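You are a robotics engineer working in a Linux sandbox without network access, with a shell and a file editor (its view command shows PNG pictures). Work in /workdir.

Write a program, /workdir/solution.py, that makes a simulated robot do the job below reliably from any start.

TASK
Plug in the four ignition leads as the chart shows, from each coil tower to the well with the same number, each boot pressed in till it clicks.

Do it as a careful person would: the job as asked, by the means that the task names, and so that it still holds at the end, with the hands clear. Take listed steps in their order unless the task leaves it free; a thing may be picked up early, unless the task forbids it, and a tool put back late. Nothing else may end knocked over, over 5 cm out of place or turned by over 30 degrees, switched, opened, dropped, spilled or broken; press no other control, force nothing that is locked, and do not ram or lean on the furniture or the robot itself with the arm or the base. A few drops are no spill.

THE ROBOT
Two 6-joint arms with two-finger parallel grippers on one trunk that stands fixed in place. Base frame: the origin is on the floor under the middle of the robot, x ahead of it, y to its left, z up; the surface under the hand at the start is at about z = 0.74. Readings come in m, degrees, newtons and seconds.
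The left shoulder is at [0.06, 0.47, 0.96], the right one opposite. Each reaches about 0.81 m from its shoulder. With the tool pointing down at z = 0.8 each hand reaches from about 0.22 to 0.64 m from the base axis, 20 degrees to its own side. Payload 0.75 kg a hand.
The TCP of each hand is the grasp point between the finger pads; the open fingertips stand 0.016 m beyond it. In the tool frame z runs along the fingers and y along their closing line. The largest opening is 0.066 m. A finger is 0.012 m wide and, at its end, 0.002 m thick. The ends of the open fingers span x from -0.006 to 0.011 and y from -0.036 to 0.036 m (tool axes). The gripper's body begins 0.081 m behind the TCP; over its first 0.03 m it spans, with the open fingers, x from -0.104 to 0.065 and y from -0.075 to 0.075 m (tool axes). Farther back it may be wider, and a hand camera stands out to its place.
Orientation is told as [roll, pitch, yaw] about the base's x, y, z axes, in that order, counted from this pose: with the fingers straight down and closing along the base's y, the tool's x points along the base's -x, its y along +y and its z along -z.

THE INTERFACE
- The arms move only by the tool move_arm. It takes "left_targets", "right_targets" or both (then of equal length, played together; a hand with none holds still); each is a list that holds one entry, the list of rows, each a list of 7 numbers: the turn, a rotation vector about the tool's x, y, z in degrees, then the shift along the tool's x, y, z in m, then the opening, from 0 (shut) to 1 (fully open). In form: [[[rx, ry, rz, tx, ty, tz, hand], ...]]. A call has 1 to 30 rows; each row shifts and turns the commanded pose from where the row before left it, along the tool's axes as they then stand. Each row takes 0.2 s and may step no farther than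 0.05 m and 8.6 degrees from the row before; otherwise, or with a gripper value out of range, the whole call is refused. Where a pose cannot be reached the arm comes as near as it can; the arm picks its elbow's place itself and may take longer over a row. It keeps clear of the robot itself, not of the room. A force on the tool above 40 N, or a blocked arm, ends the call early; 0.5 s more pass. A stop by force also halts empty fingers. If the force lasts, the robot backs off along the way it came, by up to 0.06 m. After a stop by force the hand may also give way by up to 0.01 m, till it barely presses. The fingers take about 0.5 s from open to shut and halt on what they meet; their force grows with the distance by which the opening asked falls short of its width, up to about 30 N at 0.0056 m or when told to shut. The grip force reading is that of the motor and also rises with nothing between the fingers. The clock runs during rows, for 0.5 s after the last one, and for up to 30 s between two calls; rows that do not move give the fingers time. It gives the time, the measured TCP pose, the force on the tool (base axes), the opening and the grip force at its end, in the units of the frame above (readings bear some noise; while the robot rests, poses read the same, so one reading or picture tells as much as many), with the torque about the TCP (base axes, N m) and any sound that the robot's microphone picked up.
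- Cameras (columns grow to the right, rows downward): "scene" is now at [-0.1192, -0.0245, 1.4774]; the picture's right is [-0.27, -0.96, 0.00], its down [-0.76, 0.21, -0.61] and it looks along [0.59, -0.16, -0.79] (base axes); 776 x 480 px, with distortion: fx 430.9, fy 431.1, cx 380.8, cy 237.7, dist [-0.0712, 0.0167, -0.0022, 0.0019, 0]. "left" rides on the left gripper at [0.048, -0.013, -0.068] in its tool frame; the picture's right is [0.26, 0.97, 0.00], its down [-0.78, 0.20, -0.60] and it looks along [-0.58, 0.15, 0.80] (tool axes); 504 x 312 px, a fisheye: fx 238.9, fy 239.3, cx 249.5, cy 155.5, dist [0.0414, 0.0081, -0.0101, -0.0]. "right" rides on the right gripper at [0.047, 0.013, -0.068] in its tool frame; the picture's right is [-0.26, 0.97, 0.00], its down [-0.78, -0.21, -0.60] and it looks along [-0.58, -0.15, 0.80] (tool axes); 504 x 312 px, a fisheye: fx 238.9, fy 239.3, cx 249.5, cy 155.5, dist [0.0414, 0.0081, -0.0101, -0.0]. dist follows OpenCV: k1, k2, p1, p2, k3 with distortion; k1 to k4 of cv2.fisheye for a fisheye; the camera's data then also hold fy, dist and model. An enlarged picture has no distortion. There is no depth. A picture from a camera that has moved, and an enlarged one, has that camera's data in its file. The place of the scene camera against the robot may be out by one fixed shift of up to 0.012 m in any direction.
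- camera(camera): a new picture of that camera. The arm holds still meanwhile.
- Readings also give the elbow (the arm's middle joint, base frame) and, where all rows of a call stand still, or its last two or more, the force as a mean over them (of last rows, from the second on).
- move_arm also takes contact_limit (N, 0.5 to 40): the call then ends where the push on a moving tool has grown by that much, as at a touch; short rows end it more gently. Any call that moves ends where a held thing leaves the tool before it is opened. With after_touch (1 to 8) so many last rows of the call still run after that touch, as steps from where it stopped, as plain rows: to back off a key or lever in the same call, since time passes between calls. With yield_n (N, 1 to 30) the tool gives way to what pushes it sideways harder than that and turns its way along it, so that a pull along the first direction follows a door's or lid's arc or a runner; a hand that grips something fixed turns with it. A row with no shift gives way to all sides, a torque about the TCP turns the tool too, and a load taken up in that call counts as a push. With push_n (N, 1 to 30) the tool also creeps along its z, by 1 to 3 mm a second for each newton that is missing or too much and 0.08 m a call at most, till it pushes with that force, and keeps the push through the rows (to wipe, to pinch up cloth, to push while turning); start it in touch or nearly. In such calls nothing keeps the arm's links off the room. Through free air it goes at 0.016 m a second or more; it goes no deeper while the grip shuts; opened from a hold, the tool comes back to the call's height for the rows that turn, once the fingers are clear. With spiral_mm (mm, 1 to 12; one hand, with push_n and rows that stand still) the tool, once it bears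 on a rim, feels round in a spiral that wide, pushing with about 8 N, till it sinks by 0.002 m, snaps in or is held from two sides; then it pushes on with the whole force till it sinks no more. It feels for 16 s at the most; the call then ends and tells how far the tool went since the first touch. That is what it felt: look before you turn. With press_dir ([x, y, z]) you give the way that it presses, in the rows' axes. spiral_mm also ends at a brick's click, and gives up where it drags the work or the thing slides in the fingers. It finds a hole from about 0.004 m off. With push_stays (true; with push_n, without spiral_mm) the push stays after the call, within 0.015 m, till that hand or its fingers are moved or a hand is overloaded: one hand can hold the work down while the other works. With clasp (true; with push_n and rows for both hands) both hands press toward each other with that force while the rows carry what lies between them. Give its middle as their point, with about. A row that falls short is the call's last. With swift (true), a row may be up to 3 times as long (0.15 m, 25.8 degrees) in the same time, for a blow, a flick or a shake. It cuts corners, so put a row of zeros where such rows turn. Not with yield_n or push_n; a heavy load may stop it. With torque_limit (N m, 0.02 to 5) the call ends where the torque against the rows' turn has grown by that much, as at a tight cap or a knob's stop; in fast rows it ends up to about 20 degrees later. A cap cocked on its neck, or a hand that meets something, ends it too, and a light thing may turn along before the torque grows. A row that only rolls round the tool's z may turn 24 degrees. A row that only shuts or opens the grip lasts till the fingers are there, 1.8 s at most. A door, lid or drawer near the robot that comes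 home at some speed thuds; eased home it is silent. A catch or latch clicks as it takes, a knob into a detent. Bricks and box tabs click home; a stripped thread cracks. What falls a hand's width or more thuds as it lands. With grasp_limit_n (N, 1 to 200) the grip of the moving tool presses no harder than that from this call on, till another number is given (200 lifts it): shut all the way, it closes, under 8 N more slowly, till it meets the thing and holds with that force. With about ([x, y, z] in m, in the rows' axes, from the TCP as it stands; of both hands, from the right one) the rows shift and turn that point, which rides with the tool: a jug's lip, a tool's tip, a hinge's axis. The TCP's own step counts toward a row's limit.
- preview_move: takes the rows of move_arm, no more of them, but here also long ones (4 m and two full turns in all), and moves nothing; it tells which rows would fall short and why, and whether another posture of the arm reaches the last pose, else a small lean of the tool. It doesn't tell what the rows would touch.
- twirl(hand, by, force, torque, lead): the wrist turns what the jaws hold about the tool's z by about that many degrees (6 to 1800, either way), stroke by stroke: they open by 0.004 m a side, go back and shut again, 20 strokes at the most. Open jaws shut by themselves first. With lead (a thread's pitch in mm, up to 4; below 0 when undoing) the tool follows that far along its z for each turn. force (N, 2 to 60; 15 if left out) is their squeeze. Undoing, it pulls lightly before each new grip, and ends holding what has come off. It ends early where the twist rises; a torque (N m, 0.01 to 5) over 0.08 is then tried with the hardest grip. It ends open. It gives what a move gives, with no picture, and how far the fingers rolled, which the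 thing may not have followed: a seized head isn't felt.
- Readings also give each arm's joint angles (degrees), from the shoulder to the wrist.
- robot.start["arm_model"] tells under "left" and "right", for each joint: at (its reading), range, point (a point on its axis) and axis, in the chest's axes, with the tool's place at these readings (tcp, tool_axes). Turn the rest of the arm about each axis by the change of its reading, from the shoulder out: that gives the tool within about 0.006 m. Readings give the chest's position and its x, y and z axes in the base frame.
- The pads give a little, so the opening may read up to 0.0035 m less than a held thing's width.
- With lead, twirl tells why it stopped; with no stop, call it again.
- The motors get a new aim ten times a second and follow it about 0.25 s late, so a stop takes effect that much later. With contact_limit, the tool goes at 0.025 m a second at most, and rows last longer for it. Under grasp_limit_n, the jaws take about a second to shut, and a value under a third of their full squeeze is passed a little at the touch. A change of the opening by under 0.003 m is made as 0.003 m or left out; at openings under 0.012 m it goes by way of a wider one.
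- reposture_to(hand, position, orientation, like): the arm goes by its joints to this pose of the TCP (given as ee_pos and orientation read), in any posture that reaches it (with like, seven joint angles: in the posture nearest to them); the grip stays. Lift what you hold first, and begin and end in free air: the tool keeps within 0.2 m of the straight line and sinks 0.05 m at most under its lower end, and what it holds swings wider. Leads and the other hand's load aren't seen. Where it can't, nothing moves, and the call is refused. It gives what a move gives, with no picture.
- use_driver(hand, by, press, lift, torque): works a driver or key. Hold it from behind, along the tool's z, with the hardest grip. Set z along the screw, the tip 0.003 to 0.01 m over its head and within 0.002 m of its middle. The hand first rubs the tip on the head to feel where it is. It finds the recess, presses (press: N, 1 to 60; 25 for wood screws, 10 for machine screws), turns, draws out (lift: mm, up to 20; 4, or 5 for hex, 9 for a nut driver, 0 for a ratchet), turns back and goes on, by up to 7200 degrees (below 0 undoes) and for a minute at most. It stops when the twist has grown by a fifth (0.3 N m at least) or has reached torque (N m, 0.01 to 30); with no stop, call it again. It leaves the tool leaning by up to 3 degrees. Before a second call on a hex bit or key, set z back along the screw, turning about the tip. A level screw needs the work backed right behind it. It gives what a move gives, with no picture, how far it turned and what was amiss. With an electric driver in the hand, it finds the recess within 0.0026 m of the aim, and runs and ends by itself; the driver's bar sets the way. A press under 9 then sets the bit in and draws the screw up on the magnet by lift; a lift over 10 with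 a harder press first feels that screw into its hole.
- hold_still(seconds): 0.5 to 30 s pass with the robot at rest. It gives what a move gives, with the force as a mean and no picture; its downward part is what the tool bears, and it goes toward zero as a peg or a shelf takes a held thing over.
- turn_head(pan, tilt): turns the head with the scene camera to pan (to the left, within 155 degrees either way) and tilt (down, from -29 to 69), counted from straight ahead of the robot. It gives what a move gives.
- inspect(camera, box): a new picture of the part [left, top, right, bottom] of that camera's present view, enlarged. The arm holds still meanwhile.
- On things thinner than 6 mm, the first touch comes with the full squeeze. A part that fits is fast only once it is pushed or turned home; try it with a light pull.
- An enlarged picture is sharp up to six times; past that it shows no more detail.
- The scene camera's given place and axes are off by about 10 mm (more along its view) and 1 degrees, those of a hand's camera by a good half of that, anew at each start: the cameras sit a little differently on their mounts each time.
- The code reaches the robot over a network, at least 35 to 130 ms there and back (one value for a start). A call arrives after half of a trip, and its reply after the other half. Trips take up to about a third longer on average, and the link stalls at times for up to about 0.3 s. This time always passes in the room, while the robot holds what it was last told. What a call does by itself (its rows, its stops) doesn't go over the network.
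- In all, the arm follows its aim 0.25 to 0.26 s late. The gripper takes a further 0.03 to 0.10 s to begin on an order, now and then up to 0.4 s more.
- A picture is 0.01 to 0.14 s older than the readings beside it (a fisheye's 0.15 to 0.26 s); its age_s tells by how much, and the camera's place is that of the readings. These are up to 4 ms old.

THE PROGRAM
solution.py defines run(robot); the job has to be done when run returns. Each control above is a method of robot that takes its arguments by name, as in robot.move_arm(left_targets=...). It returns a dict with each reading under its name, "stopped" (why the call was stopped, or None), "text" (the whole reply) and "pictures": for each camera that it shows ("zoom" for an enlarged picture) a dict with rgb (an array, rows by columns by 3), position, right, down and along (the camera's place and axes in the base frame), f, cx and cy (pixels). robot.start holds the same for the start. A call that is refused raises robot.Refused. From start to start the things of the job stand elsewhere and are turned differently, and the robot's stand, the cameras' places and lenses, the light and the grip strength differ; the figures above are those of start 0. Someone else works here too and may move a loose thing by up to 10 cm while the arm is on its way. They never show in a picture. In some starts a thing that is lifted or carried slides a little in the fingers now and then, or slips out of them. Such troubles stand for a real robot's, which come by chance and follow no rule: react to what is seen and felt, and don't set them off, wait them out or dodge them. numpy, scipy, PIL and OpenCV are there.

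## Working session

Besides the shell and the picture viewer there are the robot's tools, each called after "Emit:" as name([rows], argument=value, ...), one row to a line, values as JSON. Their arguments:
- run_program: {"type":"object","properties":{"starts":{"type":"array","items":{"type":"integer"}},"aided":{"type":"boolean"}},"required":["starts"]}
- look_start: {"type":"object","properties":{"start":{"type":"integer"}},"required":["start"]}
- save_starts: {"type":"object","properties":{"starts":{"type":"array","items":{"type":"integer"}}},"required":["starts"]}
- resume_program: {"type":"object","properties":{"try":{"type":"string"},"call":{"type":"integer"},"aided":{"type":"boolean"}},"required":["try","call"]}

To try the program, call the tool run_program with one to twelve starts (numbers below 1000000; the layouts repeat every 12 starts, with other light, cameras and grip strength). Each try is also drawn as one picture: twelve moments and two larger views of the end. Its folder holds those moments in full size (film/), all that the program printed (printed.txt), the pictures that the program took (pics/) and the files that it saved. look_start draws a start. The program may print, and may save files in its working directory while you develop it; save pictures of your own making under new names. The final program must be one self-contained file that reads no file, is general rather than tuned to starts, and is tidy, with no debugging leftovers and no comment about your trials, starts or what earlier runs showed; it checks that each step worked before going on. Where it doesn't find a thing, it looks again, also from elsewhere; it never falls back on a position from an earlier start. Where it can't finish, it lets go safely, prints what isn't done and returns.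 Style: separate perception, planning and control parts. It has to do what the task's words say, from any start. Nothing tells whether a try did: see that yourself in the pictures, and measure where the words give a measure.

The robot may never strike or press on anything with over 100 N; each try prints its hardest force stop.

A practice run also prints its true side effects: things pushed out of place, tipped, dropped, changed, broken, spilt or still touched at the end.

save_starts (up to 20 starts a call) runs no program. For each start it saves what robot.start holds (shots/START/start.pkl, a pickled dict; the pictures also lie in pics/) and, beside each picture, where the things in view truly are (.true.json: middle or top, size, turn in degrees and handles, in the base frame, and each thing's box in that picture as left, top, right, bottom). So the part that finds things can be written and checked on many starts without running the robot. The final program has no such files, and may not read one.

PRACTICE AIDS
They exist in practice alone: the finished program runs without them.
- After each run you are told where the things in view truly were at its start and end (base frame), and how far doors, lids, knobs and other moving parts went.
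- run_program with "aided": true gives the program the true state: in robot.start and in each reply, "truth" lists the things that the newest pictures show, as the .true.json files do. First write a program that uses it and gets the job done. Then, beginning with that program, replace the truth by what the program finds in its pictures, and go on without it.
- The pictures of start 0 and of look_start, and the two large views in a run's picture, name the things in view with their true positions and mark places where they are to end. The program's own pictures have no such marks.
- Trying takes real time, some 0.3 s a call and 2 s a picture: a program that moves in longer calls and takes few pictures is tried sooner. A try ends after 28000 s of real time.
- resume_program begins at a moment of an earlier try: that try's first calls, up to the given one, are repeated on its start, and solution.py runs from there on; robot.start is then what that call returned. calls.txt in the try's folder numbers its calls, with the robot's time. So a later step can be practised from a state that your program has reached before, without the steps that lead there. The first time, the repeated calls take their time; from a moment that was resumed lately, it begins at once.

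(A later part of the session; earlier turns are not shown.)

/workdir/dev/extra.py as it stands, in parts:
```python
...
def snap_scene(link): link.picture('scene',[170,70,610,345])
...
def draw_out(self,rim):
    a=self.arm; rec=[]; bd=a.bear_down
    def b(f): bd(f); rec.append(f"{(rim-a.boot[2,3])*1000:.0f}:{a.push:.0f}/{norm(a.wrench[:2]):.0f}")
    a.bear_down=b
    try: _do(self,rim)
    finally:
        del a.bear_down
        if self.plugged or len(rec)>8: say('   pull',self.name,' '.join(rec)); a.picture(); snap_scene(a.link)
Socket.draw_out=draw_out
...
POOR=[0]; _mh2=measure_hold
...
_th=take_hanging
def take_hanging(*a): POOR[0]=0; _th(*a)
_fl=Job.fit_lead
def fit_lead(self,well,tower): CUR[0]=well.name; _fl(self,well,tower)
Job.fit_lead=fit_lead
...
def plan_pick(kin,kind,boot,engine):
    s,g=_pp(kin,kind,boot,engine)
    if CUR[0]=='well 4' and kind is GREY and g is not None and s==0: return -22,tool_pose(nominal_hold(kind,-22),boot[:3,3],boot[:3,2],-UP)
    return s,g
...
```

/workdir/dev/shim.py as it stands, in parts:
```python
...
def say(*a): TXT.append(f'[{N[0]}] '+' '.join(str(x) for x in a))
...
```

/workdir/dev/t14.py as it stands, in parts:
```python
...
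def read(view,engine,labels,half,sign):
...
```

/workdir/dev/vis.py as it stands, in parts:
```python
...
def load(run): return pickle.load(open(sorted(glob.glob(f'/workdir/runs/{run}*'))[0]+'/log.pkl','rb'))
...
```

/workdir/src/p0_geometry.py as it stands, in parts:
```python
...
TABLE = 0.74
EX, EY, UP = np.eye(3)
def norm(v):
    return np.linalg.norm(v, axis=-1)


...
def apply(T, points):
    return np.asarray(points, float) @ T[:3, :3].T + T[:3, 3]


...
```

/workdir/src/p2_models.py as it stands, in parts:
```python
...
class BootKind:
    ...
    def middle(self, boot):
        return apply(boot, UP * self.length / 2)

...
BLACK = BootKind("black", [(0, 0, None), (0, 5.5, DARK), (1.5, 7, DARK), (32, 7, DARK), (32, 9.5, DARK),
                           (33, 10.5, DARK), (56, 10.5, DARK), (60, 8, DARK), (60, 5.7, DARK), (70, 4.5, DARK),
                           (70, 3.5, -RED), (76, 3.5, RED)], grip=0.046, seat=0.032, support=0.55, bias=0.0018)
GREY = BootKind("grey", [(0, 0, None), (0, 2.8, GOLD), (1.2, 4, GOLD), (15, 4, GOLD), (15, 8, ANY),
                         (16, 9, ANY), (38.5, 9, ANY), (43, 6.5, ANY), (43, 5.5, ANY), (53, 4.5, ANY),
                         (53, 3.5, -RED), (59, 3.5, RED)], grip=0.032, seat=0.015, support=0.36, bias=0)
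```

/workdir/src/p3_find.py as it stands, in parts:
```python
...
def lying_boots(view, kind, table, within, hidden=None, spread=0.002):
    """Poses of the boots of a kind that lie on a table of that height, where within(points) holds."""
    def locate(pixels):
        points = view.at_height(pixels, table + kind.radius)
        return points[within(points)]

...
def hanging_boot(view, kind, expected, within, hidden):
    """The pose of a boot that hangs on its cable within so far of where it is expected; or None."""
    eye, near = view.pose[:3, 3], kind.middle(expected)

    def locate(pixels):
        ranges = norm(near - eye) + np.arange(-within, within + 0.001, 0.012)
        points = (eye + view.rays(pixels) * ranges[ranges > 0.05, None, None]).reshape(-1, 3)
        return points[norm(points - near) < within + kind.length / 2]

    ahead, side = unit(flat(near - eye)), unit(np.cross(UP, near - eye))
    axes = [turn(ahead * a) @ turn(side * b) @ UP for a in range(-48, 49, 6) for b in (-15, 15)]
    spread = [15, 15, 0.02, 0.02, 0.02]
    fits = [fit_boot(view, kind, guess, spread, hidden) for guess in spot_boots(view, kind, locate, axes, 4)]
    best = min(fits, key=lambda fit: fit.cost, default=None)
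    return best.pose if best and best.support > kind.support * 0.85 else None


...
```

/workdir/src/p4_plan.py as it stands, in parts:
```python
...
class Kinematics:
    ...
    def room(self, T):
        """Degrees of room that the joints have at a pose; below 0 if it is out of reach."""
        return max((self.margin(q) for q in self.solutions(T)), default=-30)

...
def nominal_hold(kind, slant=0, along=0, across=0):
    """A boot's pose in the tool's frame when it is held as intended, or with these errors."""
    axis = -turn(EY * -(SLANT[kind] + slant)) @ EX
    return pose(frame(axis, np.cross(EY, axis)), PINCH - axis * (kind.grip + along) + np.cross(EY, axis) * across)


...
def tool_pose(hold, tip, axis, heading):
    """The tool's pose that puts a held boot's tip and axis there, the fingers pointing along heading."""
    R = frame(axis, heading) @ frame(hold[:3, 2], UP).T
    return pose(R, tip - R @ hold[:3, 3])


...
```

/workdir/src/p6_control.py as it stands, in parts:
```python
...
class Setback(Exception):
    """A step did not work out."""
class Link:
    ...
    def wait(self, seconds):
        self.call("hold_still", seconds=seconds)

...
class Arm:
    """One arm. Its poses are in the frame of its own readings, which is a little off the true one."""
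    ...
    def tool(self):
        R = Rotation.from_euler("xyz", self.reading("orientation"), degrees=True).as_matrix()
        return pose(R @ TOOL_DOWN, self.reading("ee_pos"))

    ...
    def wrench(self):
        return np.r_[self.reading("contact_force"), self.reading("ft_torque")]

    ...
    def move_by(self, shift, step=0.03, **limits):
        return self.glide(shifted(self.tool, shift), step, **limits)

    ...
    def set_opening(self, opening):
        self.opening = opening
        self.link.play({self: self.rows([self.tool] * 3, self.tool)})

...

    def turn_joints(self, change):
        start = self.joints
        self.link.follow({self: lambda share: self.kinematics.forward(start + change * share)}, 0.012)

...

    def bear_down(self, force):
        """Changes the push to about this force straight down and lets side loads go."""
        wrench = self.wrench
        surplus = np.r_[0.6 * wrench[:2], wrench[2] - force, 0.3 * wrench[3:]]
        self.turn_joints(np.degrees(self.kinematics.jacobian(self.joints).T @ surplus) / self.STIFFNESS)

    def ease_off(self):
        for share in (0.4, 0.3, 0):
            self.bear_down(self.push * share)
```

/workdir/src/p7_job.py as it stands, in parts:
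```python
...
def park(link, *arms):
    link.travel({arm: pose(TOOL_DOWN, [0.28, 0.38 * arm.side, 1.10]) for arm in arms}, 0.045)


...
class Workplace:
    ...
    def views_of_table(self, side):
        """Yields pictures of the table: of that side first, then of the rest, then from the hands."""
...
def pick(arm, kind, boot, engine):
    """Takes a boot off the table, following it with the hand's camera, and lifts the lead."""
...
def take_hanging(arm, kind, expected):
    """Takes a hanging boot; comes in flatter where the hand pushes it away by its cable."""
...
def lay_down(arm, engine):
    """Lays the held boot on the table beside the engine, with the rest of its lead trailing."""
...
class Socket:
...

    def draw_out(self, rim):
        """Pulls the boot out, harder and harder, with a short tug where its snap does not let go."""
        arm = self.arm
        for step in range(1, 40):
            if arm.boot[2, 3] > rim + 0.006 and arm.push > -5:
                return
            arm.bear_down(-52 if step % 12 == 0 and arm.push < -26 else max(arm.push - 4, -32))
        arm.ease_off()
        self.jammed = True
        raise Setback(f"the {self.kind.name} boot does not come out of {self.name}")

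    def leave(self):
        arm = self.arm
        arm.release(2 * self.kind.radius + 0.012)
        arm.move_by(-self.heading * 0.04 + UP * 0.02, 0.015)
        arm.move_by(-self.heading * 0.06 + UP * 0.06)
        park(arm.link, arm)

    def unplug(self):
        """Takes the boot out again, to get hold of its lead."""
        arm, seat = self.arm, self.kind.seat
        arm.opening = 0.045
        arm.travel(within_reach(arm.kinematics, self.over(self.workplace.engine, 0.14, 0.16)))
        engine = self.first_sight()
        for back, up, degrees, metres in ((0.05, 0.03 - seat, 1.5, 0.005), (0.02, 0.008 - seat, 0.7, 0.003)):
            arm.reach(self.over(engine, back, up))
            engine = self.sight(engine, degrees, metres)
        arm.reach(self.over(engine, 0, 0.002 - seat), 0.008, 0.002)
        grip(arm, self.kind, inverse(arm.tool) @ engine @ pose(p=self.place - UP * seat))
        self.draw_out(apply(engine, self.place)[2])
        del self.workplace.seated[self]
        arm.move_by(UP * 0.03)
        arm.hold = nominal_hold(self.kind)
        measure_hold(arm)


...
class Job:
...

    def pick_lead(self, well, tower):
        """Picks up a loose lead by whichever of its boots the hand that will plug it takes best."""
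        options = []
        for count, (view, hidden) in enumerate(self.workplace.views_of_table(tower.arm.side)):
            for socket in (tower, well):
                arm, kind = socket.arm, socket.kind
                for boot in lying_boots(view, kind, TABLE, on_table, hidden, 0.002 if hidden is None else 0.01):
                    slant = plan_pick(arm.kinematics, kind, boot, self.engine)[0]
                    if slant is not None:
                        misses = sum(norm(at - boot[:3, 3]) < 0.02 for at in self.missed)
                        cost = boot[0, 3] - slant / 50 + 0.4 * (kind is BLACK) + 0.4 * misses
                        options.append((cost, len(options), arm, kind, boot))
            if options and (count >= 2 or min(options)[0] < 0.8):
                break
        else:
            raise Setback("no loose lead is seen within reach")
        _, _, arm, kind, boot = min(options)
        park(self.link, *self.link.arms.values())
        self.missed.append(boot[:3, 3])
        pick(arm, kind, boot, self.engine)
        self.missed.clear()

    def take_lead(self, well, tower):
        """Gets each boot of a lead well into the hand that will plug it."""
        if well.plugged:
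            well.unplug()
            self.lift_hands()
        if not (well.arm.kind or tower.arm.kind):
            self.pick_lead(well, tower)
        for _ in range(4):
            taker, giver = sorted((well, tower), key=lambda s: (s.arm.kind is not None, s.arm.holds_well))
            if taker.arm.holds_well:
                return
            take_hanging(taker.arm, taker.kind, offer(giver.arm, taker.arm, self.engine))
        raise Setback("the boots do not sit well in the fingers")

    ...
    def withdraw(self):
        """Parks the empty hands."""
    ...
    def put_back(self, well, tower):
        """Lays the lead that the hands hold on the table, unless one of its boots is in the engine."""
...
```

```bash
cd /workdir && grep -h "pull \|stopped" runs/028*/trace.txt | cut -c1-420; python3 dev/sum.py 028 | grep -v "make out\|no loose\|where it was" | cut -c1-130; python3 dev/show.py 028_start104 3 600 draw_out
```

```text
[131] move_arm ['stopped in row 1 (left hand): the arm was blocked; the commanded pose is now the measured one']
[144] move_arm ['stopped in row 1 (left hand): the arm was blocked; the commanded pose is now the measured one']
[157] move_arm ['stopped in row 1 (left hand): the arm was blocked; the commanded pose is now the measured one']
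[160]    pull well 2 32:-2/5 32:-2/4 32:-7/1 32:-11/1 32:-13/0 32:-16/1 31:-18/2 31:-19/3 31:-21/2 30:-22/1 29:-23/3 28:-24/1 28:-0/1 28:-2/2 28:-7/2 28:-8/0 28:-14/2 27:-18/3 26:-17/2 26:-20/2 25:-19/2 25:-22/3 23:-25/6 23:-24/5 23:-25/1 23:-2/3 23:-5/1 23:-7/1 23:-11/2 23:-14/2 23:-17/3 22:-18/3 21:-20/3 19:-17/5 18:-18/5 15:-19/3 14:-20/2 13:-19/1 13:-1/1 13:0/3 13:1/3 13:1/2
[313] move_arm ['stopped in row 1 (right hand): the arm was blocked; the commanded pose is now the measured one']
[324] move_arm ['stopped in row 1 (right hand): the arm was blocked; the commanded pose is now the measured one']
[335] move_arm ['stopped in row 1 (right hand): the arm was blocked; the commanded pose is now the measured one']
[343]    pull well 3 32:1/4 31:-5/3 31:-5/1 31:-13/3 31:-11/3 31:-15/2 31:-16/6 30:-16/6 30:-19/5 29:-20/4 28:-23/3 28:2/1 28:-3/3 28:-7/4 28:-8/2 28:-12/2 28:-15/1 28:-15/1 27:-17/4 27:-19/5 27:-20/5 27:-21/1 27:1/1 26:-3/1 26:-6/2 26:-10/2 26:-14/1 26:-19/9 26:-19/1 26:-19/2 25:-18/5 25:-23/2 25:-24/3 25:2/1 25:-2/0 25:-8/4 25:-13/5 25:-12/1 24:-14/2 24:-9/2 24:-1/3 24:-4/3
[140] move_arm ['stopped in row 1 (left hand): the arm was blocked; the commanded pose is now the measured one']
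[152] move_arm ['stopped in row 1 (left hand): the arm was blocked; the commanded pose is now the measured one']
[164] move_arm ['stopped in row 1 (left hand): the arm was blocked; the commanded pose is now the measured one']
[168]    pull well 2 31:-0/4 31:-6/3 31:-8/0 31:-11/2 31:-12/4 30:-13/3 30:-14/4 28:-16/5 28:-17/3 27:-18/2 26:-19/3 26:-23/5 25:-22/4 25:-1/0 25:-2/2 25:-6/2 25:-10/4 24:-13/2 24:-14/4 24:-17/2 23:-18/4 22:-19/2 21:-19/5 21:-23/4 21:-22/3 20:-2/2 20:-6/1 20:-8/2 20:-11/2 20:-12/1 19:-13/4 17:-13/3 16:-14/3 15:-17/2 14:-17/4 14:-19/5 13:-20/3 12:0/1 12:-1/2 12:-3/1 12:1/1 12:-0/1
[147] move_arm ['stopped in row 1 (left hand): the arm was blocked; the commanded pose is now the measured one']
[157] move_arm ['stopped in row 1 (left hand): the arm was blocked; the commanded pose is now the measured one']
[166] move_arm ['stopped in row 1 (left hand): the arm was blocked; the commanded pose is now the measured one']
[174] move_arm ['stopped in row 1 (left hand): the arm was blocked; the commanded pose is now the measured one']
[177]    pull well 2 30:-1/5 30:-6/4 30:-9/3 30:-10/3 30:-12/1 30:-10/4 29:-16/4 29:-15/4 29:-17/7 29:-17/6 28:-18/5 29:-1/2 29:-4/1 29:-9/1 28:-11/2 28:-12/3 28:-13/1 28:-14/3 28:-14/6 28:-15/3 27:-20/6 28:-1/2 28:-3/1 28:-6/1 28:-5/2 28:-9/1 27:-17/6 27:-20/6 26:-16/9 26:-15/5 27:-1/1 27:-1/3 27:-6/2 26:-11/3 26:-8/1 26:-16/3 25:-19/6 25:-18/10 25:-2/2 26:2/1 25:-1/1 26:3/2
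[230] move_arm ['stopped in row 7 (left hand): the force on the tool passed its limit at 60 N (the readings are from after the stop); the commanded pose is now the measured one']
[380] move_arm ['stopped in row 1 (right hand): the arm was blocked; the commanded pose is now the measured one']
[393] move_arm ['stopped in row 1 (right hand): the arm was blocked; the commanded pose is now the measured one']
[407]    pull well 3 33:2/5 32:-2/4 32:-5/4 32:-8/2 32:-16/2 32:-17/1 31:-18/3 30:-20/1 30:-22/3 29:-23/3 29:-24/4 28:-24/2 27:-28/4 27:-28/2 28:0/3 27:-4/2 27:-9/2 27:-12/1 28:-16/2 27:-17/2 27:-21/1 26:-22/2 25:-22/1 25:-24/3 25:-25/2 24:-30/1 23:-29/3 23:0/2 23:-4/1 23:-8/1 23:-11/2 23:-15/2 23:-18/1 22:-21/2 21:-22/1 21:-24/2 20:-26/3 19:-26/4 17:-25/1 16:-15/2 16:-7/2 16:-2/1
== 028_start104 [662] END t 926.1
  W2 [48+43] hold -1 0 -4 sup 68,71,69 lu1 32mm/22N*
  T2 [96+] hold 0 -3 -0 sup 71,59,48,53 lu0 
  [96] SETBACK forced: grey poor
  [131] move_arm ['stopped in row 1 (left hand): the arm was blocked; the commanded pose is now the measured one']
  [144] move_arm ['stopped in row 1 (left hand): the arm was blocked; the commanded pose is now the measured one']
  [157] move_arm ['stopped in row 1 (left hand): the arm was blocked; the commanded pose is now the measured one']
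  [160] SETBACK the black boot does not come out of well 2
  W3 [222+50] hold -1 -3 -0 sup 52,51,45,46 lu1 28mm/22N 32mm/16N*
  T3 [277+] hold -5 -1 -2 sup 39,37,49,48,48 lu0 
  [281] SETBACK the grey boot slipped out of the left hand
  [313] move_arm ['stopped in row 1 (right hand): the arm was blocked; the commanded pose is now the measured one']
  [324] move_arm ['stopped in row 1 (right hand): the arm was blocked; the commanded pose is now the measured one']
  [335] move_arm ['stopped in row 1 (right hand): the arm was blocked; the commanded pose is now the measured one']
  [343] SETBACK the black boot does not come out of well 3
  W4 [388+43] hold -1 -3 2 sup 43,38,38,41,41 lu1 33mm/20N*
  T4 [436+45] hold -6 -0 -2 sup 59,38,38,42,43 lu1 16mm/27N*
  [527] SETBACK the grey boot has slid in the fingers
  W1 [553+62] hold 0 -3 3 sup 52,46,46,45,45 lu1 27mm/13N 32mm/13N*
  T1 [620+34] hold -11 -1 -3 sup 64,53,53 lu1 15mm/25N*
== 028_start107 [802] END t 1208.3
  W2 [50+54] hold -1 1 -3 sup 69,71,72 lu1 31mm/23N*
  T2 [109+] hold -3 1 -1 sup 73,58,51 lu0 
  [109] SETBACK forced: grey poor
  [140] move_arm ['stopped in row 1 (left hand): the arm was blocked; the commanded pose is now the measured one']
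  [152] move_arm ['stopped in row 1 (left hand): the arm was blocked; the commanded pose is now the measured one']
  [164] move_arm ['stopped in row 1 (left hand): the arm was blocked; the commanded pose is now the measured one']
  [168] SETBACK the black boot does not come out of well 2
  W3 [231+] hold -3 1 -1 sup 48,39,39,22,26 lu1 
  W3 [255+] hold -4 1 -1 sup 49,26,30 lu0 
  W3 [269+] hold -2 1 0 sup 49,22,25 lu0 
  W3 [334+] hold -2 1 -0 sup 49,30,37,19,22 lu1 
  W3 [355+] hold -2 1 -1 sup 50,29,34 lu0 
  W3 [369+] hold 0 -2 1 sup 50,22,28 lu0 
  W3 [437+] hold -0 -2 1 sup 48,23,29 lu0 
  W3 [451+] hold -2 -2 1 sup 50,20,29 lu0 
  W3 [466+] hold -3 -1 2 sup 50,19,28 lu0 
  W4 [531+62] hold -2 -4 -0 sup 54,42,42,42,43 lu1 25mm/15N 32mm/17N*
  T4 [598+37] hold -4 -1 2 sup 53,42,42,39,40 lu1 15mm/28N*
  [678] SETBACK the grey boot has slid in the fingers
  W1 [703+40] hold -1 -1 -3 sup 50,44,44,44,44 lu1 31mm/25N*
  T1 [748+47] hold -8 1 1 sup 58,47,47,48,48,49,49 lu1 15mm/23N*
== 028_start2 [811] END t 1219.5
  W2 [44+66] hold 0 0 -4 sup 75,72,73,75,73 lu1 34mm/31N*
  T2 [115+] hold -2 1 -3 sup 73,63,55 lu0 
  [115] SETBACK forced: grey poor
  [147] move_arm ['stopped in row 1 (left hand): the arm was blocked; the commanded pose is now the measured one']
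  [157] move_arm ['stopped in row 1 (left hand): the arm was blocked; the commanded pose is now the measured one']
  [166] move_arm ['stopped in row 1 (left hand): the arm was blocked; the commanded pose is now the measured one']
  [174] move_arm ['stopped in row 1 (left hand): the arm was blocked; the commanded pose is now the measured one']
  [177] SETBACK the black boot does not come out of well 2
  [230] move_arm ['stopped in row 7 (left hand): the force on the tool passed its limit at 60 N (the readings are from after the s
  [230] SETBACK the left arm met something
  W3 [258+78] hold -3 0 -2 sup 56,41,44,29,37,31,35 lu1 22mm/34N 35mm/25N*
  T3 [341+] hold -2 -0 -0 sup 58,47,47,49,49 lu0 
  [345] SETBACK the grey boot slipped out of the left hand
  [380] move_arm ['stopped in row 1 (right hand): the arm was blocked; the commanded pose is now the measured one']
  [393] move_arm ['stopped in row 1 (right hand): the arm was blocked; the commanded pose is now the measured one']
  [407] SETBACK the black boot does not come out of well 3
  [420] move_arm ['right hand out of reach, approached as far as the arm can: row 22 (row 22: the arm is stretched; short by 0.006
  W4 [455+52] hold -4 0 1 sup 46,37,37,36,36 lu1 29mm/22N 32mm/17N*
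  T4 [512+35] hold -3 0 -0 sup 60,42,42,45,45 lu1 17mm/26N*
  [636] SETBACK the black boot lies out of reach
  [696] SETBACK the black boot lies out of reach
```

View /workdir/tmp/a.png

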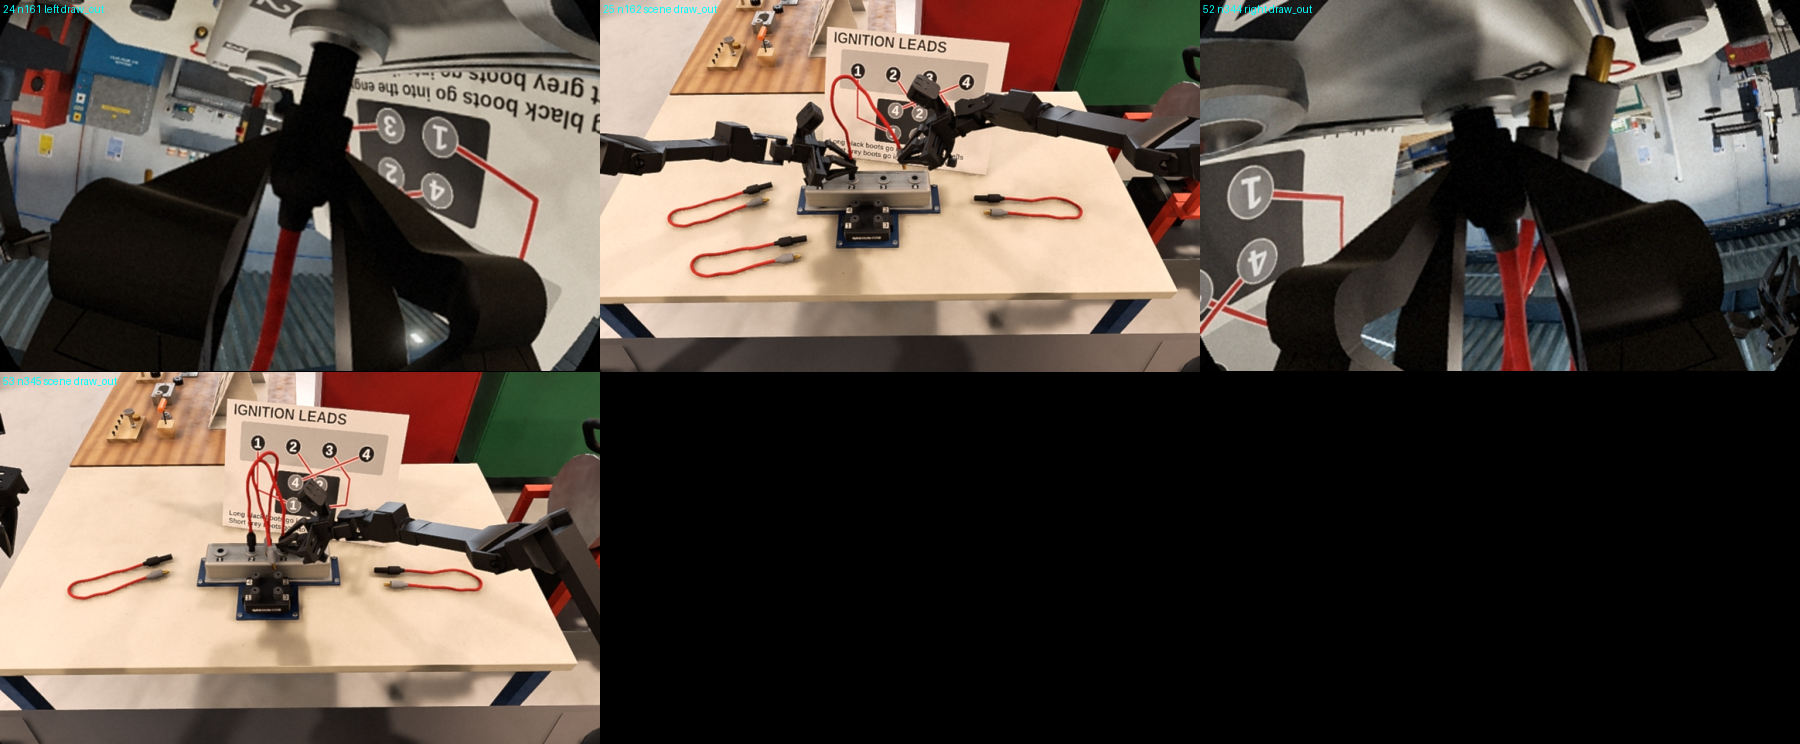

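```bash
cd /workdir && awk -F'[][]' '$2>=177 && $2<=258' runs/028_start2/trace.txt | cut -c1-170; python3 - <<'E'
import pickle,glob,numpy as np
n=0
for d in sorted(glob.glob('/workdir/runs/02[457]*')):
    log=pickle.load(open(d+'/log.pkl','rb')); first=np.array([t['centre'] for t in log[0]['truth'] if 'boot' in t['name']])
    for i,e in enumerate(log):
        if e['tag']=='pick':
            for t in e['truth']:
                if 'boot' in t['name'] and t['centre'][2]<.76:
                    dd=np.linalg.norm(first-t['centre'],axis=1).min(); n+=1
                    if dd>.012: print(d[-8:],i,t['name'][:5],round(dd,3),end='; ')
print(n)
log=pickle.load(open('/workdir/runs/028_start2/log.pkl','rb')); print([(i,e['n'],e['tag']) for i,e in enumerate(log) if 205<e['n']<236])
E
```

```text
[177] SETBACK the black boot does not come out of well 2
[177]    pull well 2 30:-1/5 30:-6/4 30:-9/3 30:-10/3 30:-12/1 30:-10/4 29:-16/4 29:-15/4 29:-17/7 29:-17/6 28:-18/5 29:-1/2 29:-4/1 29:-9/1 28:-11/2 28:-12/3 28:-13/1 28
[179] > put_back well 2 tower 2 t 241.6
[187] > fit_lead well 3 tower 3 t 263.9
[189] > pick left grey t 265.8
[202] #31 held_boot sup 0.53 cost -53 [-0.3 -0.4  2.9  1.6  2.4 -9. ]
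[202]    hold [ 0.4 -2.4  2.9] w 0.0109 
[204] > offer left right t 290.3
[206] > take_hanging right black t 299.4
[212]    #33 follow [409.1  12.3 893.3] [-0.7 25.7 55.2] moved [ 5.3 -8.9  2.1] sup 0.80
[215]    #34 follow [407.4  10.8 893.9] [-1.6  5.4 21.9] moved [-1.7 -1.5  0.6] sup 0.76
[218]    #35 follow [405.9  11.  893.8] [-1.9 -0.5 -0.9] moved [-1.5  0.2 -0.1] sup 0.71
[220] #36 held_boot sup 0.75 cost -83 [ -0.9  -0.7  -1.8  -0.8  -0.3 -10.6]
[220]    hold [-1.2 -0.3 -2.7] w 0.0127 
[220] > offer right left t 321.7
[223] > take_hanging left grey t 329.2
[229]    #38 follow [ 538.4 -120.1  830.5] [-0.3 34.6 75.3] moved [ 11.4 -12.3 -15.6] sup 0.49
[230] move_arm ['stopped in row 7 (left hand): the force on the tool passed its limit at 60 N (the readings are from after the stop); the commanded pose is now the measur
[230] SETBACK the left arm met something
[230] > recover well 3 t 342.3
[237] #40 held_boot sup 0.76 cost -85 [ 0.6  1.   0.1  0.  -0.2  9.6]
[237]    hold [-2.2 -0.  -2.6] w 0.0127 
[237] > fit_lead well 3 tower 3 t 354.9
[237] > offer right left t 354.9
[239] > take_hanging left grey t 361.2
[245]    #42 follow [410.3 -15.4 891.5] [ 5.5 33.5 35.8] moved [ 0.7 17.7  0.4] sup 0.53
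[248]    #43 follow [410.7 -16.5 890.7] [-2.1 11.8 23.4] moved [ 0.4 -1.1 -0.7] sup 0.53
[252]    #44 follow [410.  -15.9 890.2] [-2.1  1.5 -3.4] moved [-0.7  0.6 -0.5] sup 0.54
[254] #45 held_boot sup 0.52 cost -49 [-0.7  0.6  0.7 -0.   0.5  0.9]
[254]    hold [-2.7  1.  -2.6] w 0.0109 
[254] > carry well 3 tower 3 t 383.9
[255]   travel right [ 43.   5.  95.  18.  53. -36.] err 12/1 left [  43.   18.  105.  117.   36. -119.] err 19/2 3.4s
[256]   travel left [ 47.  34.  58.  38.  38. -48.] err 19/2 right [ 14.  19.  87.  68.  53. -89.] err 10/1 3.0s
[258] #46 held_boot sup 0.55 cost -52 [ 0.1 -0.4 -0.1 -0.2 -0.2 -7.2]
[258]    hold [-2.3  1.2 -2.7] w 0.0109 
[258] > plug well 3 t 393.1
5_start5 50 long  0.016; 5_start5 50 short 0.02; 5_start5 51 long  0.016; 5_start5 51 short 0.02; start104 82 long  0.069; start104 82 short 0.138; start104 83 long  0.069; start104 83 short 0.138; start104 105 long  0.069; start104 105 short 0.138; start104 106 long  0.069; start104 106 short 0.138; start107 59 long  0.105; start107 59 short 0.072; start107 60 long  0.105; start107 60 short 0.072; start107 82 long  0.105; start107 82 short 0.072; start107 83 long  0.105; start107 83 short 0.072; 700
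[(32, 210, 'locate_hanging'), (33, 212, 'follow_hanging'), (34, 215, 'follow_hanging'), (35, 218, 'follow_hanging'), (36, 220, 'measure_hold'), (37, 227, 'locate_hanging'), (38, 229, 'follow_hanging'), (39, 231, 'recover')]
```

```bash
cd /workdir && grep -h -A1 "> take_hanging" runs/02[4567]*/trace.txt | grep follow | sed 's/.*follow \[//; s/\].*//' | awk '{print $3}' | sort -n | sed -n '1,3p;$p' | tr '\n' ' '; python3 - <<'E'
def sub(p,pairs):
    s=open(p).read()
    for a,b in pairs:
        assert s.count(a)==1,(p,a,s.count(a))
        s=s.replace(a,b)
    open(p,'w').write(s)
sub('src/p3_find.py',[
('''    def locate(pixels):
        ranges = norm(near - eye)''','''    def in_place(fit):
        offset = kind.middle(fit.pose) - near
        return norm(offset) < within + 0.015 and offset[2] > -0.055

    def locate(pixels):
        ranges = norm(near - eye)'''),
("best = min(fits, key=lambda fit: fit.cost, default=None)","best = min(filter(in_place, fits), key=lambda fit: fit.cost, default=None)"),
('''    """The pose of a boot that hangs on its cable within so far of where it is expected; or None."""''',
 '''    """The pose of a boot that hangs within so far of where it is expected, and not much lower; or None."""''')])
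sub('src/p6_control.py',[
("def turn_joints(self, change):","def turn_joints(self, change, step=0.012):"),
("start + change * share)}, 0.012)","start + change * share)}, step)"),
("def bear_down(self, force):","def bear_down(self, force, step=0.012):"),
(".T @ surplus) / self.STIFFNESS)",".T @ surplus) / self.STIFFNESS, step)")])
s=open('src/p7_job.py').read()
i,j=s.index("    def draw_out(self"),s.index("    def leave(self")
s=s[:i]+'''    def draw_out(self, rim):
        """Pulls the boot out, gently at first and then in short tugs, for as long as it keeps coming."""
        arm, heights = self.arm, []
        while arm.boot[2, 3] < rim + 0.006 + 0.0003 * max(-arm.push - 5, 0):
            heights.append(arm.boot[2, 3])
            if len(heights) > 30 and heights[-1] < heights[-30] + 0.002:
                arm.ease_off()
                self.jammed = True
                raise Setback(f"the {self.kind.name} boot does not come out of {self.name}")
            if len(heights) < 8:
                arm.bear_down(arm.push - 4)
            else:
                arm.bear_down(max(arm.push - 12, -37), 0.045)

'''+s[j:]
s=s.replace('''        self.draw_out(apply(engine, self.place)[2])
        del self.workplace.seated[self]
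''','''        del self.workplace.seated[self]
        self.draw_out(apply(engine, self.place)[2])
''')
i,j=s.index("    def pick_lead(self"),s.index("    def take_lead(self")
s=s[:i]+'''    def choose_boot(self, well, tower):
        """The lying boot that is best taken first, as (arm, kind, pose), if possible by the hand that will plug it."""
        takers = ((tower.arm, GREY, 0), (well.arm, BLACK, 0.4), (well.arm, GREY, 1.0), (tower.arm, BLACK, 1.2))
        options = []
        for count, (view, hidden) in enumerate(self.workplace.views_of_table(tower.arm.side)):
            boots = {kind: lying_boots(view, kind, TABLE, on_table, hidden, 0.002 if hidden is None else 0.01)
                     for kind in (GREY, BLACK)}
            for arm, kind, cost in takers:
                for boot in boots[kind]:
                    slant = plan_pick(arm.kinematics, kind, boot, self.engine)[0]
                    if slant is not None:
                        misses = sum(norm(at - boot[:3, 3]) < 0.02 for at in self.missed)
                        options.append((cost + boot[0, 3] - slant / 50 + 0.4 * misses, len(options), arm, kind, boot))
            if options and (count >= 2 or min(options)[0] < 0.8):
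                return min(options)[2:]
        raise Setback("no loose lead is seen within reach")

    def pick_lead(self, well, tower):
        """Picks up a loose lead; one that only the wrong hand reaches is first laid nearer."""
        for _ in range(3):
            arm, kind, boot = self.choose_boot(well, tower)
            park(self.link, *self.link.arms.values())
            self.missed.append(boot[:3, 3])
            pick(arm, kind, boot, self.engine)
            self.missed.clear()
            if (arm is well.arm) == (kind is BLACK):
                return
            lay_down(arm, self.engine)
            self.withdraw()
        raise Setback("no lead lies where the right hand can take it")

'''+s[j:]
s=s.replace('''        if not (well.arm.kind or tower.arm.kind):
            self.pick_lead''','''        if well.arm.kind is GREY or tower.arm.kind is BLACK:
            self.put_back(well, tower)
        if not (well.arm.kind or tower.arm.kind):
            self.pick_lead''').replace("no lead lies where the right hand can take it","no lead lies where its own hand can take it")
open('src/p7_job.py','w').write(s)
s=open('dev/extra_base.py').read()
s=s.replace('''    def b(f): bd(f); rec.append(f"{(rim-a.boot[2,3])*1000:.0f}:{a.push:.0f}/{norm(a.wrench[:2]):.0f}")
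''','''    def b(*f): bd(*f); rec.append(f"{(rim-a.boot[2,3])*1000:.0f}:{a.push:.0f}")
''').replace("if self.plugged or len(rec)>8:","if len(rec)>8:")
open('dev/extra_base.py','w').write(s)
s=open('dev/faults.py').read()
s=s.replace("def take_hanging(*a): POOR[0]=0; _th(*a)","def take_hanging(*a): POOR[0]=0; _th(*a)\n_pk=pick\ndef pick(*a): POOR[0]=0; _pk(*a)")
open('dev/faults.py','w').write(s)
E
cat dev/extra_base.py dev/faults.py > dev/extra.py; bash dev/build.sh && echo built
```

```text
856. 867.8 871.8 972. built
```

Emit:
run_program(starts=[2,107,104], aided=true)

```text
start 2: the program ran to its end; ended at 1390 s after 981 calls; force stops 0; side effects: none; picture: runs/029_start2/film.png
truly, at the start (base frame, m): ignition lead middle [0.586, 0.287, 0.745]; long plug boot middle [0.628, 0.168, 0.75], turned 8.0 degrees; short coil boot middle [0.583, 0.169, 0.749], turned 17.0 degrees; ignition lead middle [0.449, 0.186, 0.745]; long plug boot middle [0.435, 0.061, 0.75], turned -18.0 degrees; short coil boot middle [0.395, 0.082, 0.749], turned -9.0 degrees; ignition lead middle [0.415, -0.38, 0.745]; long plug boot middle [0.446, -0.258, 0.75], turned -6.0 degrees; short coil boot middle [0.402, -0.263, 0.749], turned 4.0 degrees; ignition lead middle [0.603, -0.488, 0.745]; long plug boot middle [0.606, -0.362, 0.75], turned 7.0 degrees; short coil boot middle [0.564, -0.377, 0.749], turned 17.0 degrees
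truly, at the end (base frame, m): ignition lead middle [0.497, -0.037, 0.927]; long plug boot middle [0.563, 0.005, 0.817], turned 102.0 degrees; short coil boot middle [0.453, -0.076, 0.818], turned 26.0 degrees; ignition lead middle [0.512, -0.118, 0.931]; long plug boot middle [0.563, -0.135, 0.817], turned 174.0 degrees; short coil boot middle [0.453, -0.124, 0.818], turned 159.0 degrees; ignition lead middle [0.535, -0.096, 0.934]; long plug boot middle [0.563, -0.065, 0.817], turned 22.0 degrees; short coil boot middle [0.497, -0.124, 0.818], turned 30.0 degrees; ignition lead middle [0.526, -0.135, 0.927]; long plug boot middle [0.563, -0.205, 0.817], turned 82.0 degrees; short coil boot middle [0.497, -0.076, 0.818], turned 95.0 degrees
lead for well 2: forced: grey poor
lead for well 2: the black boot has slid in the fingers
lead for well 3: the grey boot slipped out of the left hand
lead for well 1: the grey boot has slid in the fingers
all four leads are plugged in
plugged 8

start 107: the program ran to its end; ended at 1241 s after 885 calls; force stops 0; side effects: none; picture: runs/029_start107/film.png
truly, at the start (base frame, m): ignition lead middle [0.582, 0.423, 0.745]; long plug boot middle [0.594, 0.298, 0.75], turned -6.0 degrees; short coil boot middle [0.551, 0.31, 0.749], turned 3.0 degrees; ignition lead middle [0.419, 0.321, 0.745]; long plug boot middle [0.457, 0.201, 0.75], turned 6.0 degrees; short coil boot middle [0.413, 0.204, 0.749], turned 16.0 degrees; ignition lead middle [0.402, -0.22, 0.745]; long plug boot middle [0.422, -0.096, 0.75], turned 0.0 degrees; short coil boot middle [0.378, -0.105, 0.749], turned 9.0 degrees; ignition lead middle [0.527, -0.312, 0.745]; long plug boot middle [0.561, -0.191, 0.75], turned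 -7.0 degrees; short coil boot middle [0.516, -0.195, 0.749], turned 2.0 degrees
truly, at the end (base frame, m): ignition lead middle [0.497, 0.113, 0.927]; long plug boot middle [0.563, 0.155, 0.817], turned 102.0 degrees; short coil boot middle [0.453, 0.074, 0.818], turned 25.0 degrees; ignition lead middle [0.512, 0.03, 0.929]; long plug boot middle [0.563, 0.015, 0.817], turned 155.0 degrees; short coil boot middle [0.453, 0.026, 0.818], turned 138.0 degrees; ignition lead middle [0.534, 0.053, 0.935]; long plug boot middle [0.563, 0.085, 0.817], turned 30.0 degrees; short coil boot middle [0.497, 0.026, 0.818], turned 24.0 degrees; ignition lead middle [0.525, 0.014, 0.927]; long plug boot middle [0.563, -0.055, 0.817], turned 71.0 degrees; short coil boot middle [0.497, 0.074, 0.818], turned 97.0 degrees
lead for well 2: forced: grey poor
lead for well 3: the grey boot slipped out of the left hand
lead for well 3: the black boot has slid in the fingers
lead for well 1: the grey boot has slid in the fingers
all four leads are plugged in
plugged 8

start 104: the program ran to its end; ended at 1236 s after 885 calls; force stops 0; side effects: none; picture: runs/029_start104/film.png
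truly, at the start (base frame, m): ignition lead middle [0.533, 0.424, 0.745]; long plug boot middle [0.599, 0.317, 0.75], turned 20.0 degrees; short coil boot middle [0.555, 0.309, 0.749], turned 29.0 degrees; ignition lead middle [0.391, 0.333, 0.745]; long plug boot middle [0.438, 0.216, 0.75], turned 10.0 degrees; short coil boot middle [0.393, 0.215, 0.749], turned 20.0 degrees; ignition lead middle [0.413, -0.215, 0.745]; long plug boot middle [0.434, -0.091, 0.75], turned -1.0 degrees; short coil boot middle [0.39, -0.1, 0.749], turned 9.0 degrees; ignition lead middle [0.533, -0.354, 0.745]; long plug boot middle [0.559, -0.231, 0.75], turned -3.0 degrees; short coil boot middle [0.515, -0.238, 0.749], turned 6.0 degrees
truly, at the end (base frame, m): ignition lead middle [0.496, 0.113, 0.928]; long plug boot middle [0.563, 0.155, 0.817], turned 98.0 degrees; short coil boot middle [0.453, 0.074, 0.818], turned 19.0 degrees; ignition lead middle [0.507, 0.02, 0.931]; long plug boot middle [0.563, 0.015, 0.817], turned 165.0 degrees; short coil boot middle [0.453, 0.026, 0.818], turned 144.0 degrees; ignition lead middle [0.519, 0.046, 0.93]; long plug boot middle [0.563, 0.085, 0.817], turned 49.0 degrees; short coil boot middle [0.497, 0.026, 0.818], turned 37.0 degrees; ignition lead middle [0.533, 0.025, 0.928]; long plug boot middle [0.563, -0.055, 0.818], turned 68.0 degrees; short coil boot middle [0.497, 0.074, 0.818], turned 93.0 degrees
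lead for well 2: forced: grey poor
lead for well 3: the grey boot slipped out of the left hand
lead for well 1: the grey boot has slid in the fingers
all four leads are plugged in
plugged 8
```

```bash
cd /workdir && cp -r src src_029 && python3 dev/sum.py 029 | grep -v "blocked" | cut -c1-120; grep -h "pull " runs/029*/trace.txt | cut -c1-200; python3 - <<'E'
import glob,re,numpy as np
Z=[]
for f in sorted(glob.glob('/workdir/runs/02[45679]*/trace.txt')):
    L=open(f).read().split('\n')
    for i,l in enumerate(L):
        if '> take_hanging' in l:
            for m in L[i+1:i+4]:
                if 'follow' in m:
                    a=[np.array(x.split(),float) for x in re.findall(r'\[([^\]]*)\]',m)[1:]]; Z.append((round((a[0]-a[2])[2]),round(a[0][2]),f.split('/')[3],l.split()[3:5])); break
Z.sort(); print(len(Z),Z[:8],Z[-3:])
E
```

```text
== 029_start104 [885] END t 1235.5
  W2 [47+37] hold 0 -0 -2 sup 69,72,71 lu1 32mm/23N*
  T2 [89+] hold -4 -3 1 sup 72,61,43,54 lu0 
  [89] SETBACK forced: grey poor
  W2 [168+48] hold -2 0 -2 sup 69,69,68 lu1 33mm/27N*
  T2 [221+57] hold -4 -2 1 sup 66,49,60,51,53 lu1 14mm/20N*
  W3 [321+50] hold -0 -1 -4 sup 72,66,63 lu1 31mm/24N*
  [376] move_arm ["right hand out of reach, approached as far as the arm can: row 10 (row 10: the arm can't take that po
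  T3 [377+] hold -5 -0 -1 sup 46,47,56,55 lu0 
  [381] SETBACK the grey boot slipped out of the left hand
  W3 [484+37] hold -0 1 -3 sup 72,63,65 lu1 31mm/20N*
  T3 [526+36] hold -4 -0 -1 sup 63,57,58 lu1 16mm/16N*
  W4 [609+36] hold 0 -2 2 sup 66,56,59 lu1 31mm/24N*
  T4 [650+44] hold -5 -2 -0 sup 65,61,59 lu1 15mm/24N*
  [740] SETBACK the grey boot has slid in the fingers
  W1 [764+42] hold -1 -2 2 sup 63,61,57 lu1 32mm/16N*
  T1 [811+66] hold -6 -0 0 sup 65,62,59,60 lu1 16mm/31N*
== 029_start107 [885] END t 1241.0
  W2 [45+41] hold -0 0 -3 sup 70,71,71 lu1 32mm/27N*
  T2 [91+] hold -2 2 -3 sup 74,57,52 lu0 
  [91] SETBACK forced: grey poor
  W2 [157+59] hold -10 2 0 sup 72,71,69 lu1 26mm/20N 34mm/24N*
  T2 [221+36] hold -4 1 -2 sup 61,52,53 lu1 16mm/27N*
  W3 [299+51] hold 2 0 -3 sup 62,69,66 lu1 32mm/30N*
  T3 [355+] hold -4 2 -4 sup 59,28,53,48,49 lu0 
  [359] SETBACK the grey boot slipped out of the left hand
  W3 [443+] hold -6 2 -4 sup  lu0 
  [445] SETBACK the black boot has slid in the fingers
  W3 [470+37] hold -2 1 -2 sup 63,65,66 lu1 32mm/27N*
  T3 [512+42] hold -6 2 -3 sup 63,61,62 lu1 16mm/20N*
  W4 [597+56] hold 0 -1 1 sup 55,57,56,55 lu1 33mm/26N*
  T4 [658+34] hold -5 0 -0 sup 62,58,60 lu1 16mm/27N*
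  [739] SETBACK the grey boot has slid in the fingers
  W1 [764+41] hold -1 -1 -0 sup 59,57,55 lu1 32mm/26N*
  T1 [810+67] hold -6 2 -1 sup 56,53,49,50,51,54 lu1 15mm/19N*
== 029_start2 [981] END t 1390.3
  W2 [46+57] hold 1 0 -2 sup 75,75,73 lu1 33mm/32N*
  T2 [108+] hold -6 -1 -2 sup 75,65,57 lu0 
  [108] SETBACK forced: grey poor
  W2 [220+] hold -5 -1 -2 sup  lu0 
  [224] SETBACK the black boot has slid in the fingers
  [230] move_arm ["left hand out of reach, approached as far as the arm can: row 10 (row 10: the arm can't take that pos
  W2 [250+128] hold 4 0 -3 sup 74,71,73,74,73,74 lu2 1mm/20N 33mm/32N*
  T2 [383+32] hold -8 -2 -2 sup 67,56,57 lu1 15mm/19N*
  W3 [458+50] hold 0 1 -4 sup 67,71,69 lu1 32mm/28N*
  T3 [513+] hold -1 -2 1 sup 62,60,59 lu0 
  [517] SETBACK the grey boot slipped out of the left hand
  W3 [596+42] hold -2 -0 -2 sup 69,71,66 lu1 33mm/30N*
  T3 [643+29] hold -3 -2 2 sup 64,61,58 lu1 17mm/13N*
  W4 [717+50] hold -3 -3 1 sup 67,62,60 lu1 29mm/22N 32mm/20N*
  T4 [772+33] hold -6 0 -1 sup 61,64,62 lu1 16mm/22N*
  [875] SETBACK the grey boot has slid in the fingers
  W1 [900+33] hold -0 -0 2 sup 64,63,59 lu1 32mm/23N*
  T1 [938+36] hold -4 0 1 sup 64,63,62 lu1 15mm/19N*
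[127]    pull well 2 32:-1 31:-5 31:-7 31:-11 31:-15 30:-16 30:-17 28:-21 26:-1 26:-11 26:-21 24:-22 23:-2 22:-12 22:-20 20:-26 17:1 17:-11 14:-15 13:-22 -26:-8
[445]    pull well 3 33:-0 33:-6 33:-11 32:-13 31:-14 31:-12 30:-16 29:3 29:-6 29:-15 29:-23 29:3 29:-8 29:-16 28:-19 27:2 27:-10 27:-16 26:-26 25:2 25:-9 25:-16 25:-23 24:1 24:-9 23:-17 22:-21 21:4 2
[132]    pull well 2 32:-0 32:-5 32:-8 32:-11 31:-12 31:-13 30:-13 28:-19 27:-28 26:-0 26:-10 26:-17 24:-22 21:-0 21:-10 21:-18 18:-22 16:-0 16:-9 14:-12 13:-21 7:1 6:-4 -30:-2
[411]    pull well 3 33:3 33:-3 32:-9 32:-12 32:-14 32:-15 31:-17 30:-22 29:0 29:-10 29:-16 28:-24 26:0 25:-9 25:-21 24:-23 23:1 22:-11 22:-19 21:-26 20:0 20:-10 19:-20 17:-23 16:-1 16:-11 15:-18 12:-
[194]    pull well 2 30:-5 30:-5 30:-8 30:-11 29:-16 29:-16 29:-12 29:-19 30:2 29:-6 29:-14 28:-22 29:-1 29:-5 28:-21 27:-18 26:-0 26:-6 25:-16 25:-20 25:2 25:-7 24:-22 25:-1 24:-14 24:-15 24:-26 24:1
[555]    pull well 3 32:1 32:-5 32:-8 32:-12 32:-15 32:-18 31:-18 29:-23 27:-27 24:1 24:-11 23:-21 22:-26 19:-28 16:3 15:-9 14:-15 10:-17 -74:-2
146 [(846, 863, '029_start107', ['left', 'grey']), (855, 856, '026_start101', ['right', 'black']), (858, 868, '026_start106', ['left', 'black']), (860, 872, '026_start109', ['right', 'black']), (863, 872, '025_start10', ['left', 'black']), (865, 875, '026_start106', ['left', 'black']), (867, 877, '029_start104', ['right', 'grey']), (869, 877, '026_start102', ['left', 'black'])] [(969, 963, '027_start102', ['left', 'grey']), (970, 964, '027_start6', ['left', 'grey']), (972, 972, '025_start5', ['left', 'grey'])]
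```

```bash
cd /workdir && sed -i 's/offset\[2\] > -0.055/offset[2] > -0.07/' src/p3_find.py && cat > dev/faults2.py <<'E'
# --- forced faults
DONE=set(); CUR=[None]
def once(k):
    if k in DONE: return False
    DONE.add(k); say('FAULT',k); return True
def drop(arm): arm.set_opening(0.03); arm.link.wait(1); arm.set_opening(0)
_fl=Job.fit_lead
def fit_lead(self,well,tower): CUR[0]=well.name; _fl(self,well,tower)
Job.fit_lead=fit_lead
_of=offer
def offer(giver,taker,engine):
    r=_of(giver,taker,engine)
    if CUR[0]=='well 2' and once('lead dropped'): drop(giver); giver.link.wait(2); snap_scene(giver.link)
    return r
_carry=Job.carry
def carry(self,well,tower):
    _carry(self,well,tower)
    if well.name=='well 3' and once('black dropped'): well.arm.set_opening(0.03); well.arm.move_by(-well.arm.tool[:3,2]*0.04); well.arm.set_opening(0); snap_scene(self.link)
Job.carry=carry
_pp=plan_pick
def plan_pick(kin,kind,boot,engine):
    s,g=_pp(kin,kind,boot,engine); who=sys._getframe(1).f_code.co_name
    if CUR[0] in('well 4','well 1') and who=='plan' and kind is GREY and g is not None:
        g2=tool_pose(nominal_hold(kind,-23),boot[:3,3],boot[:3,2],-UP)
        if kin.room(g2)>2: return -23,g2
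    if CUR[0]=='well 3' and who=='choose_boot' and 'fetch' not in DONE and not (kind is GREY and kin.side<0): return None,None
    return s,g
_ld=lay_down
def lay_down(*a): once('fetch'); _ld(*a)
_hw=Arm.holds_well
Arm.holds_well=property(lambda a: a.can_plug if CUR[0] in('well 4','well 1') else _hw.fget(a))
E
cat dev/extra_base.py dev/faults2.py > dev/extra.py; bash dev/build.sh && echo built
```

```text
built
```

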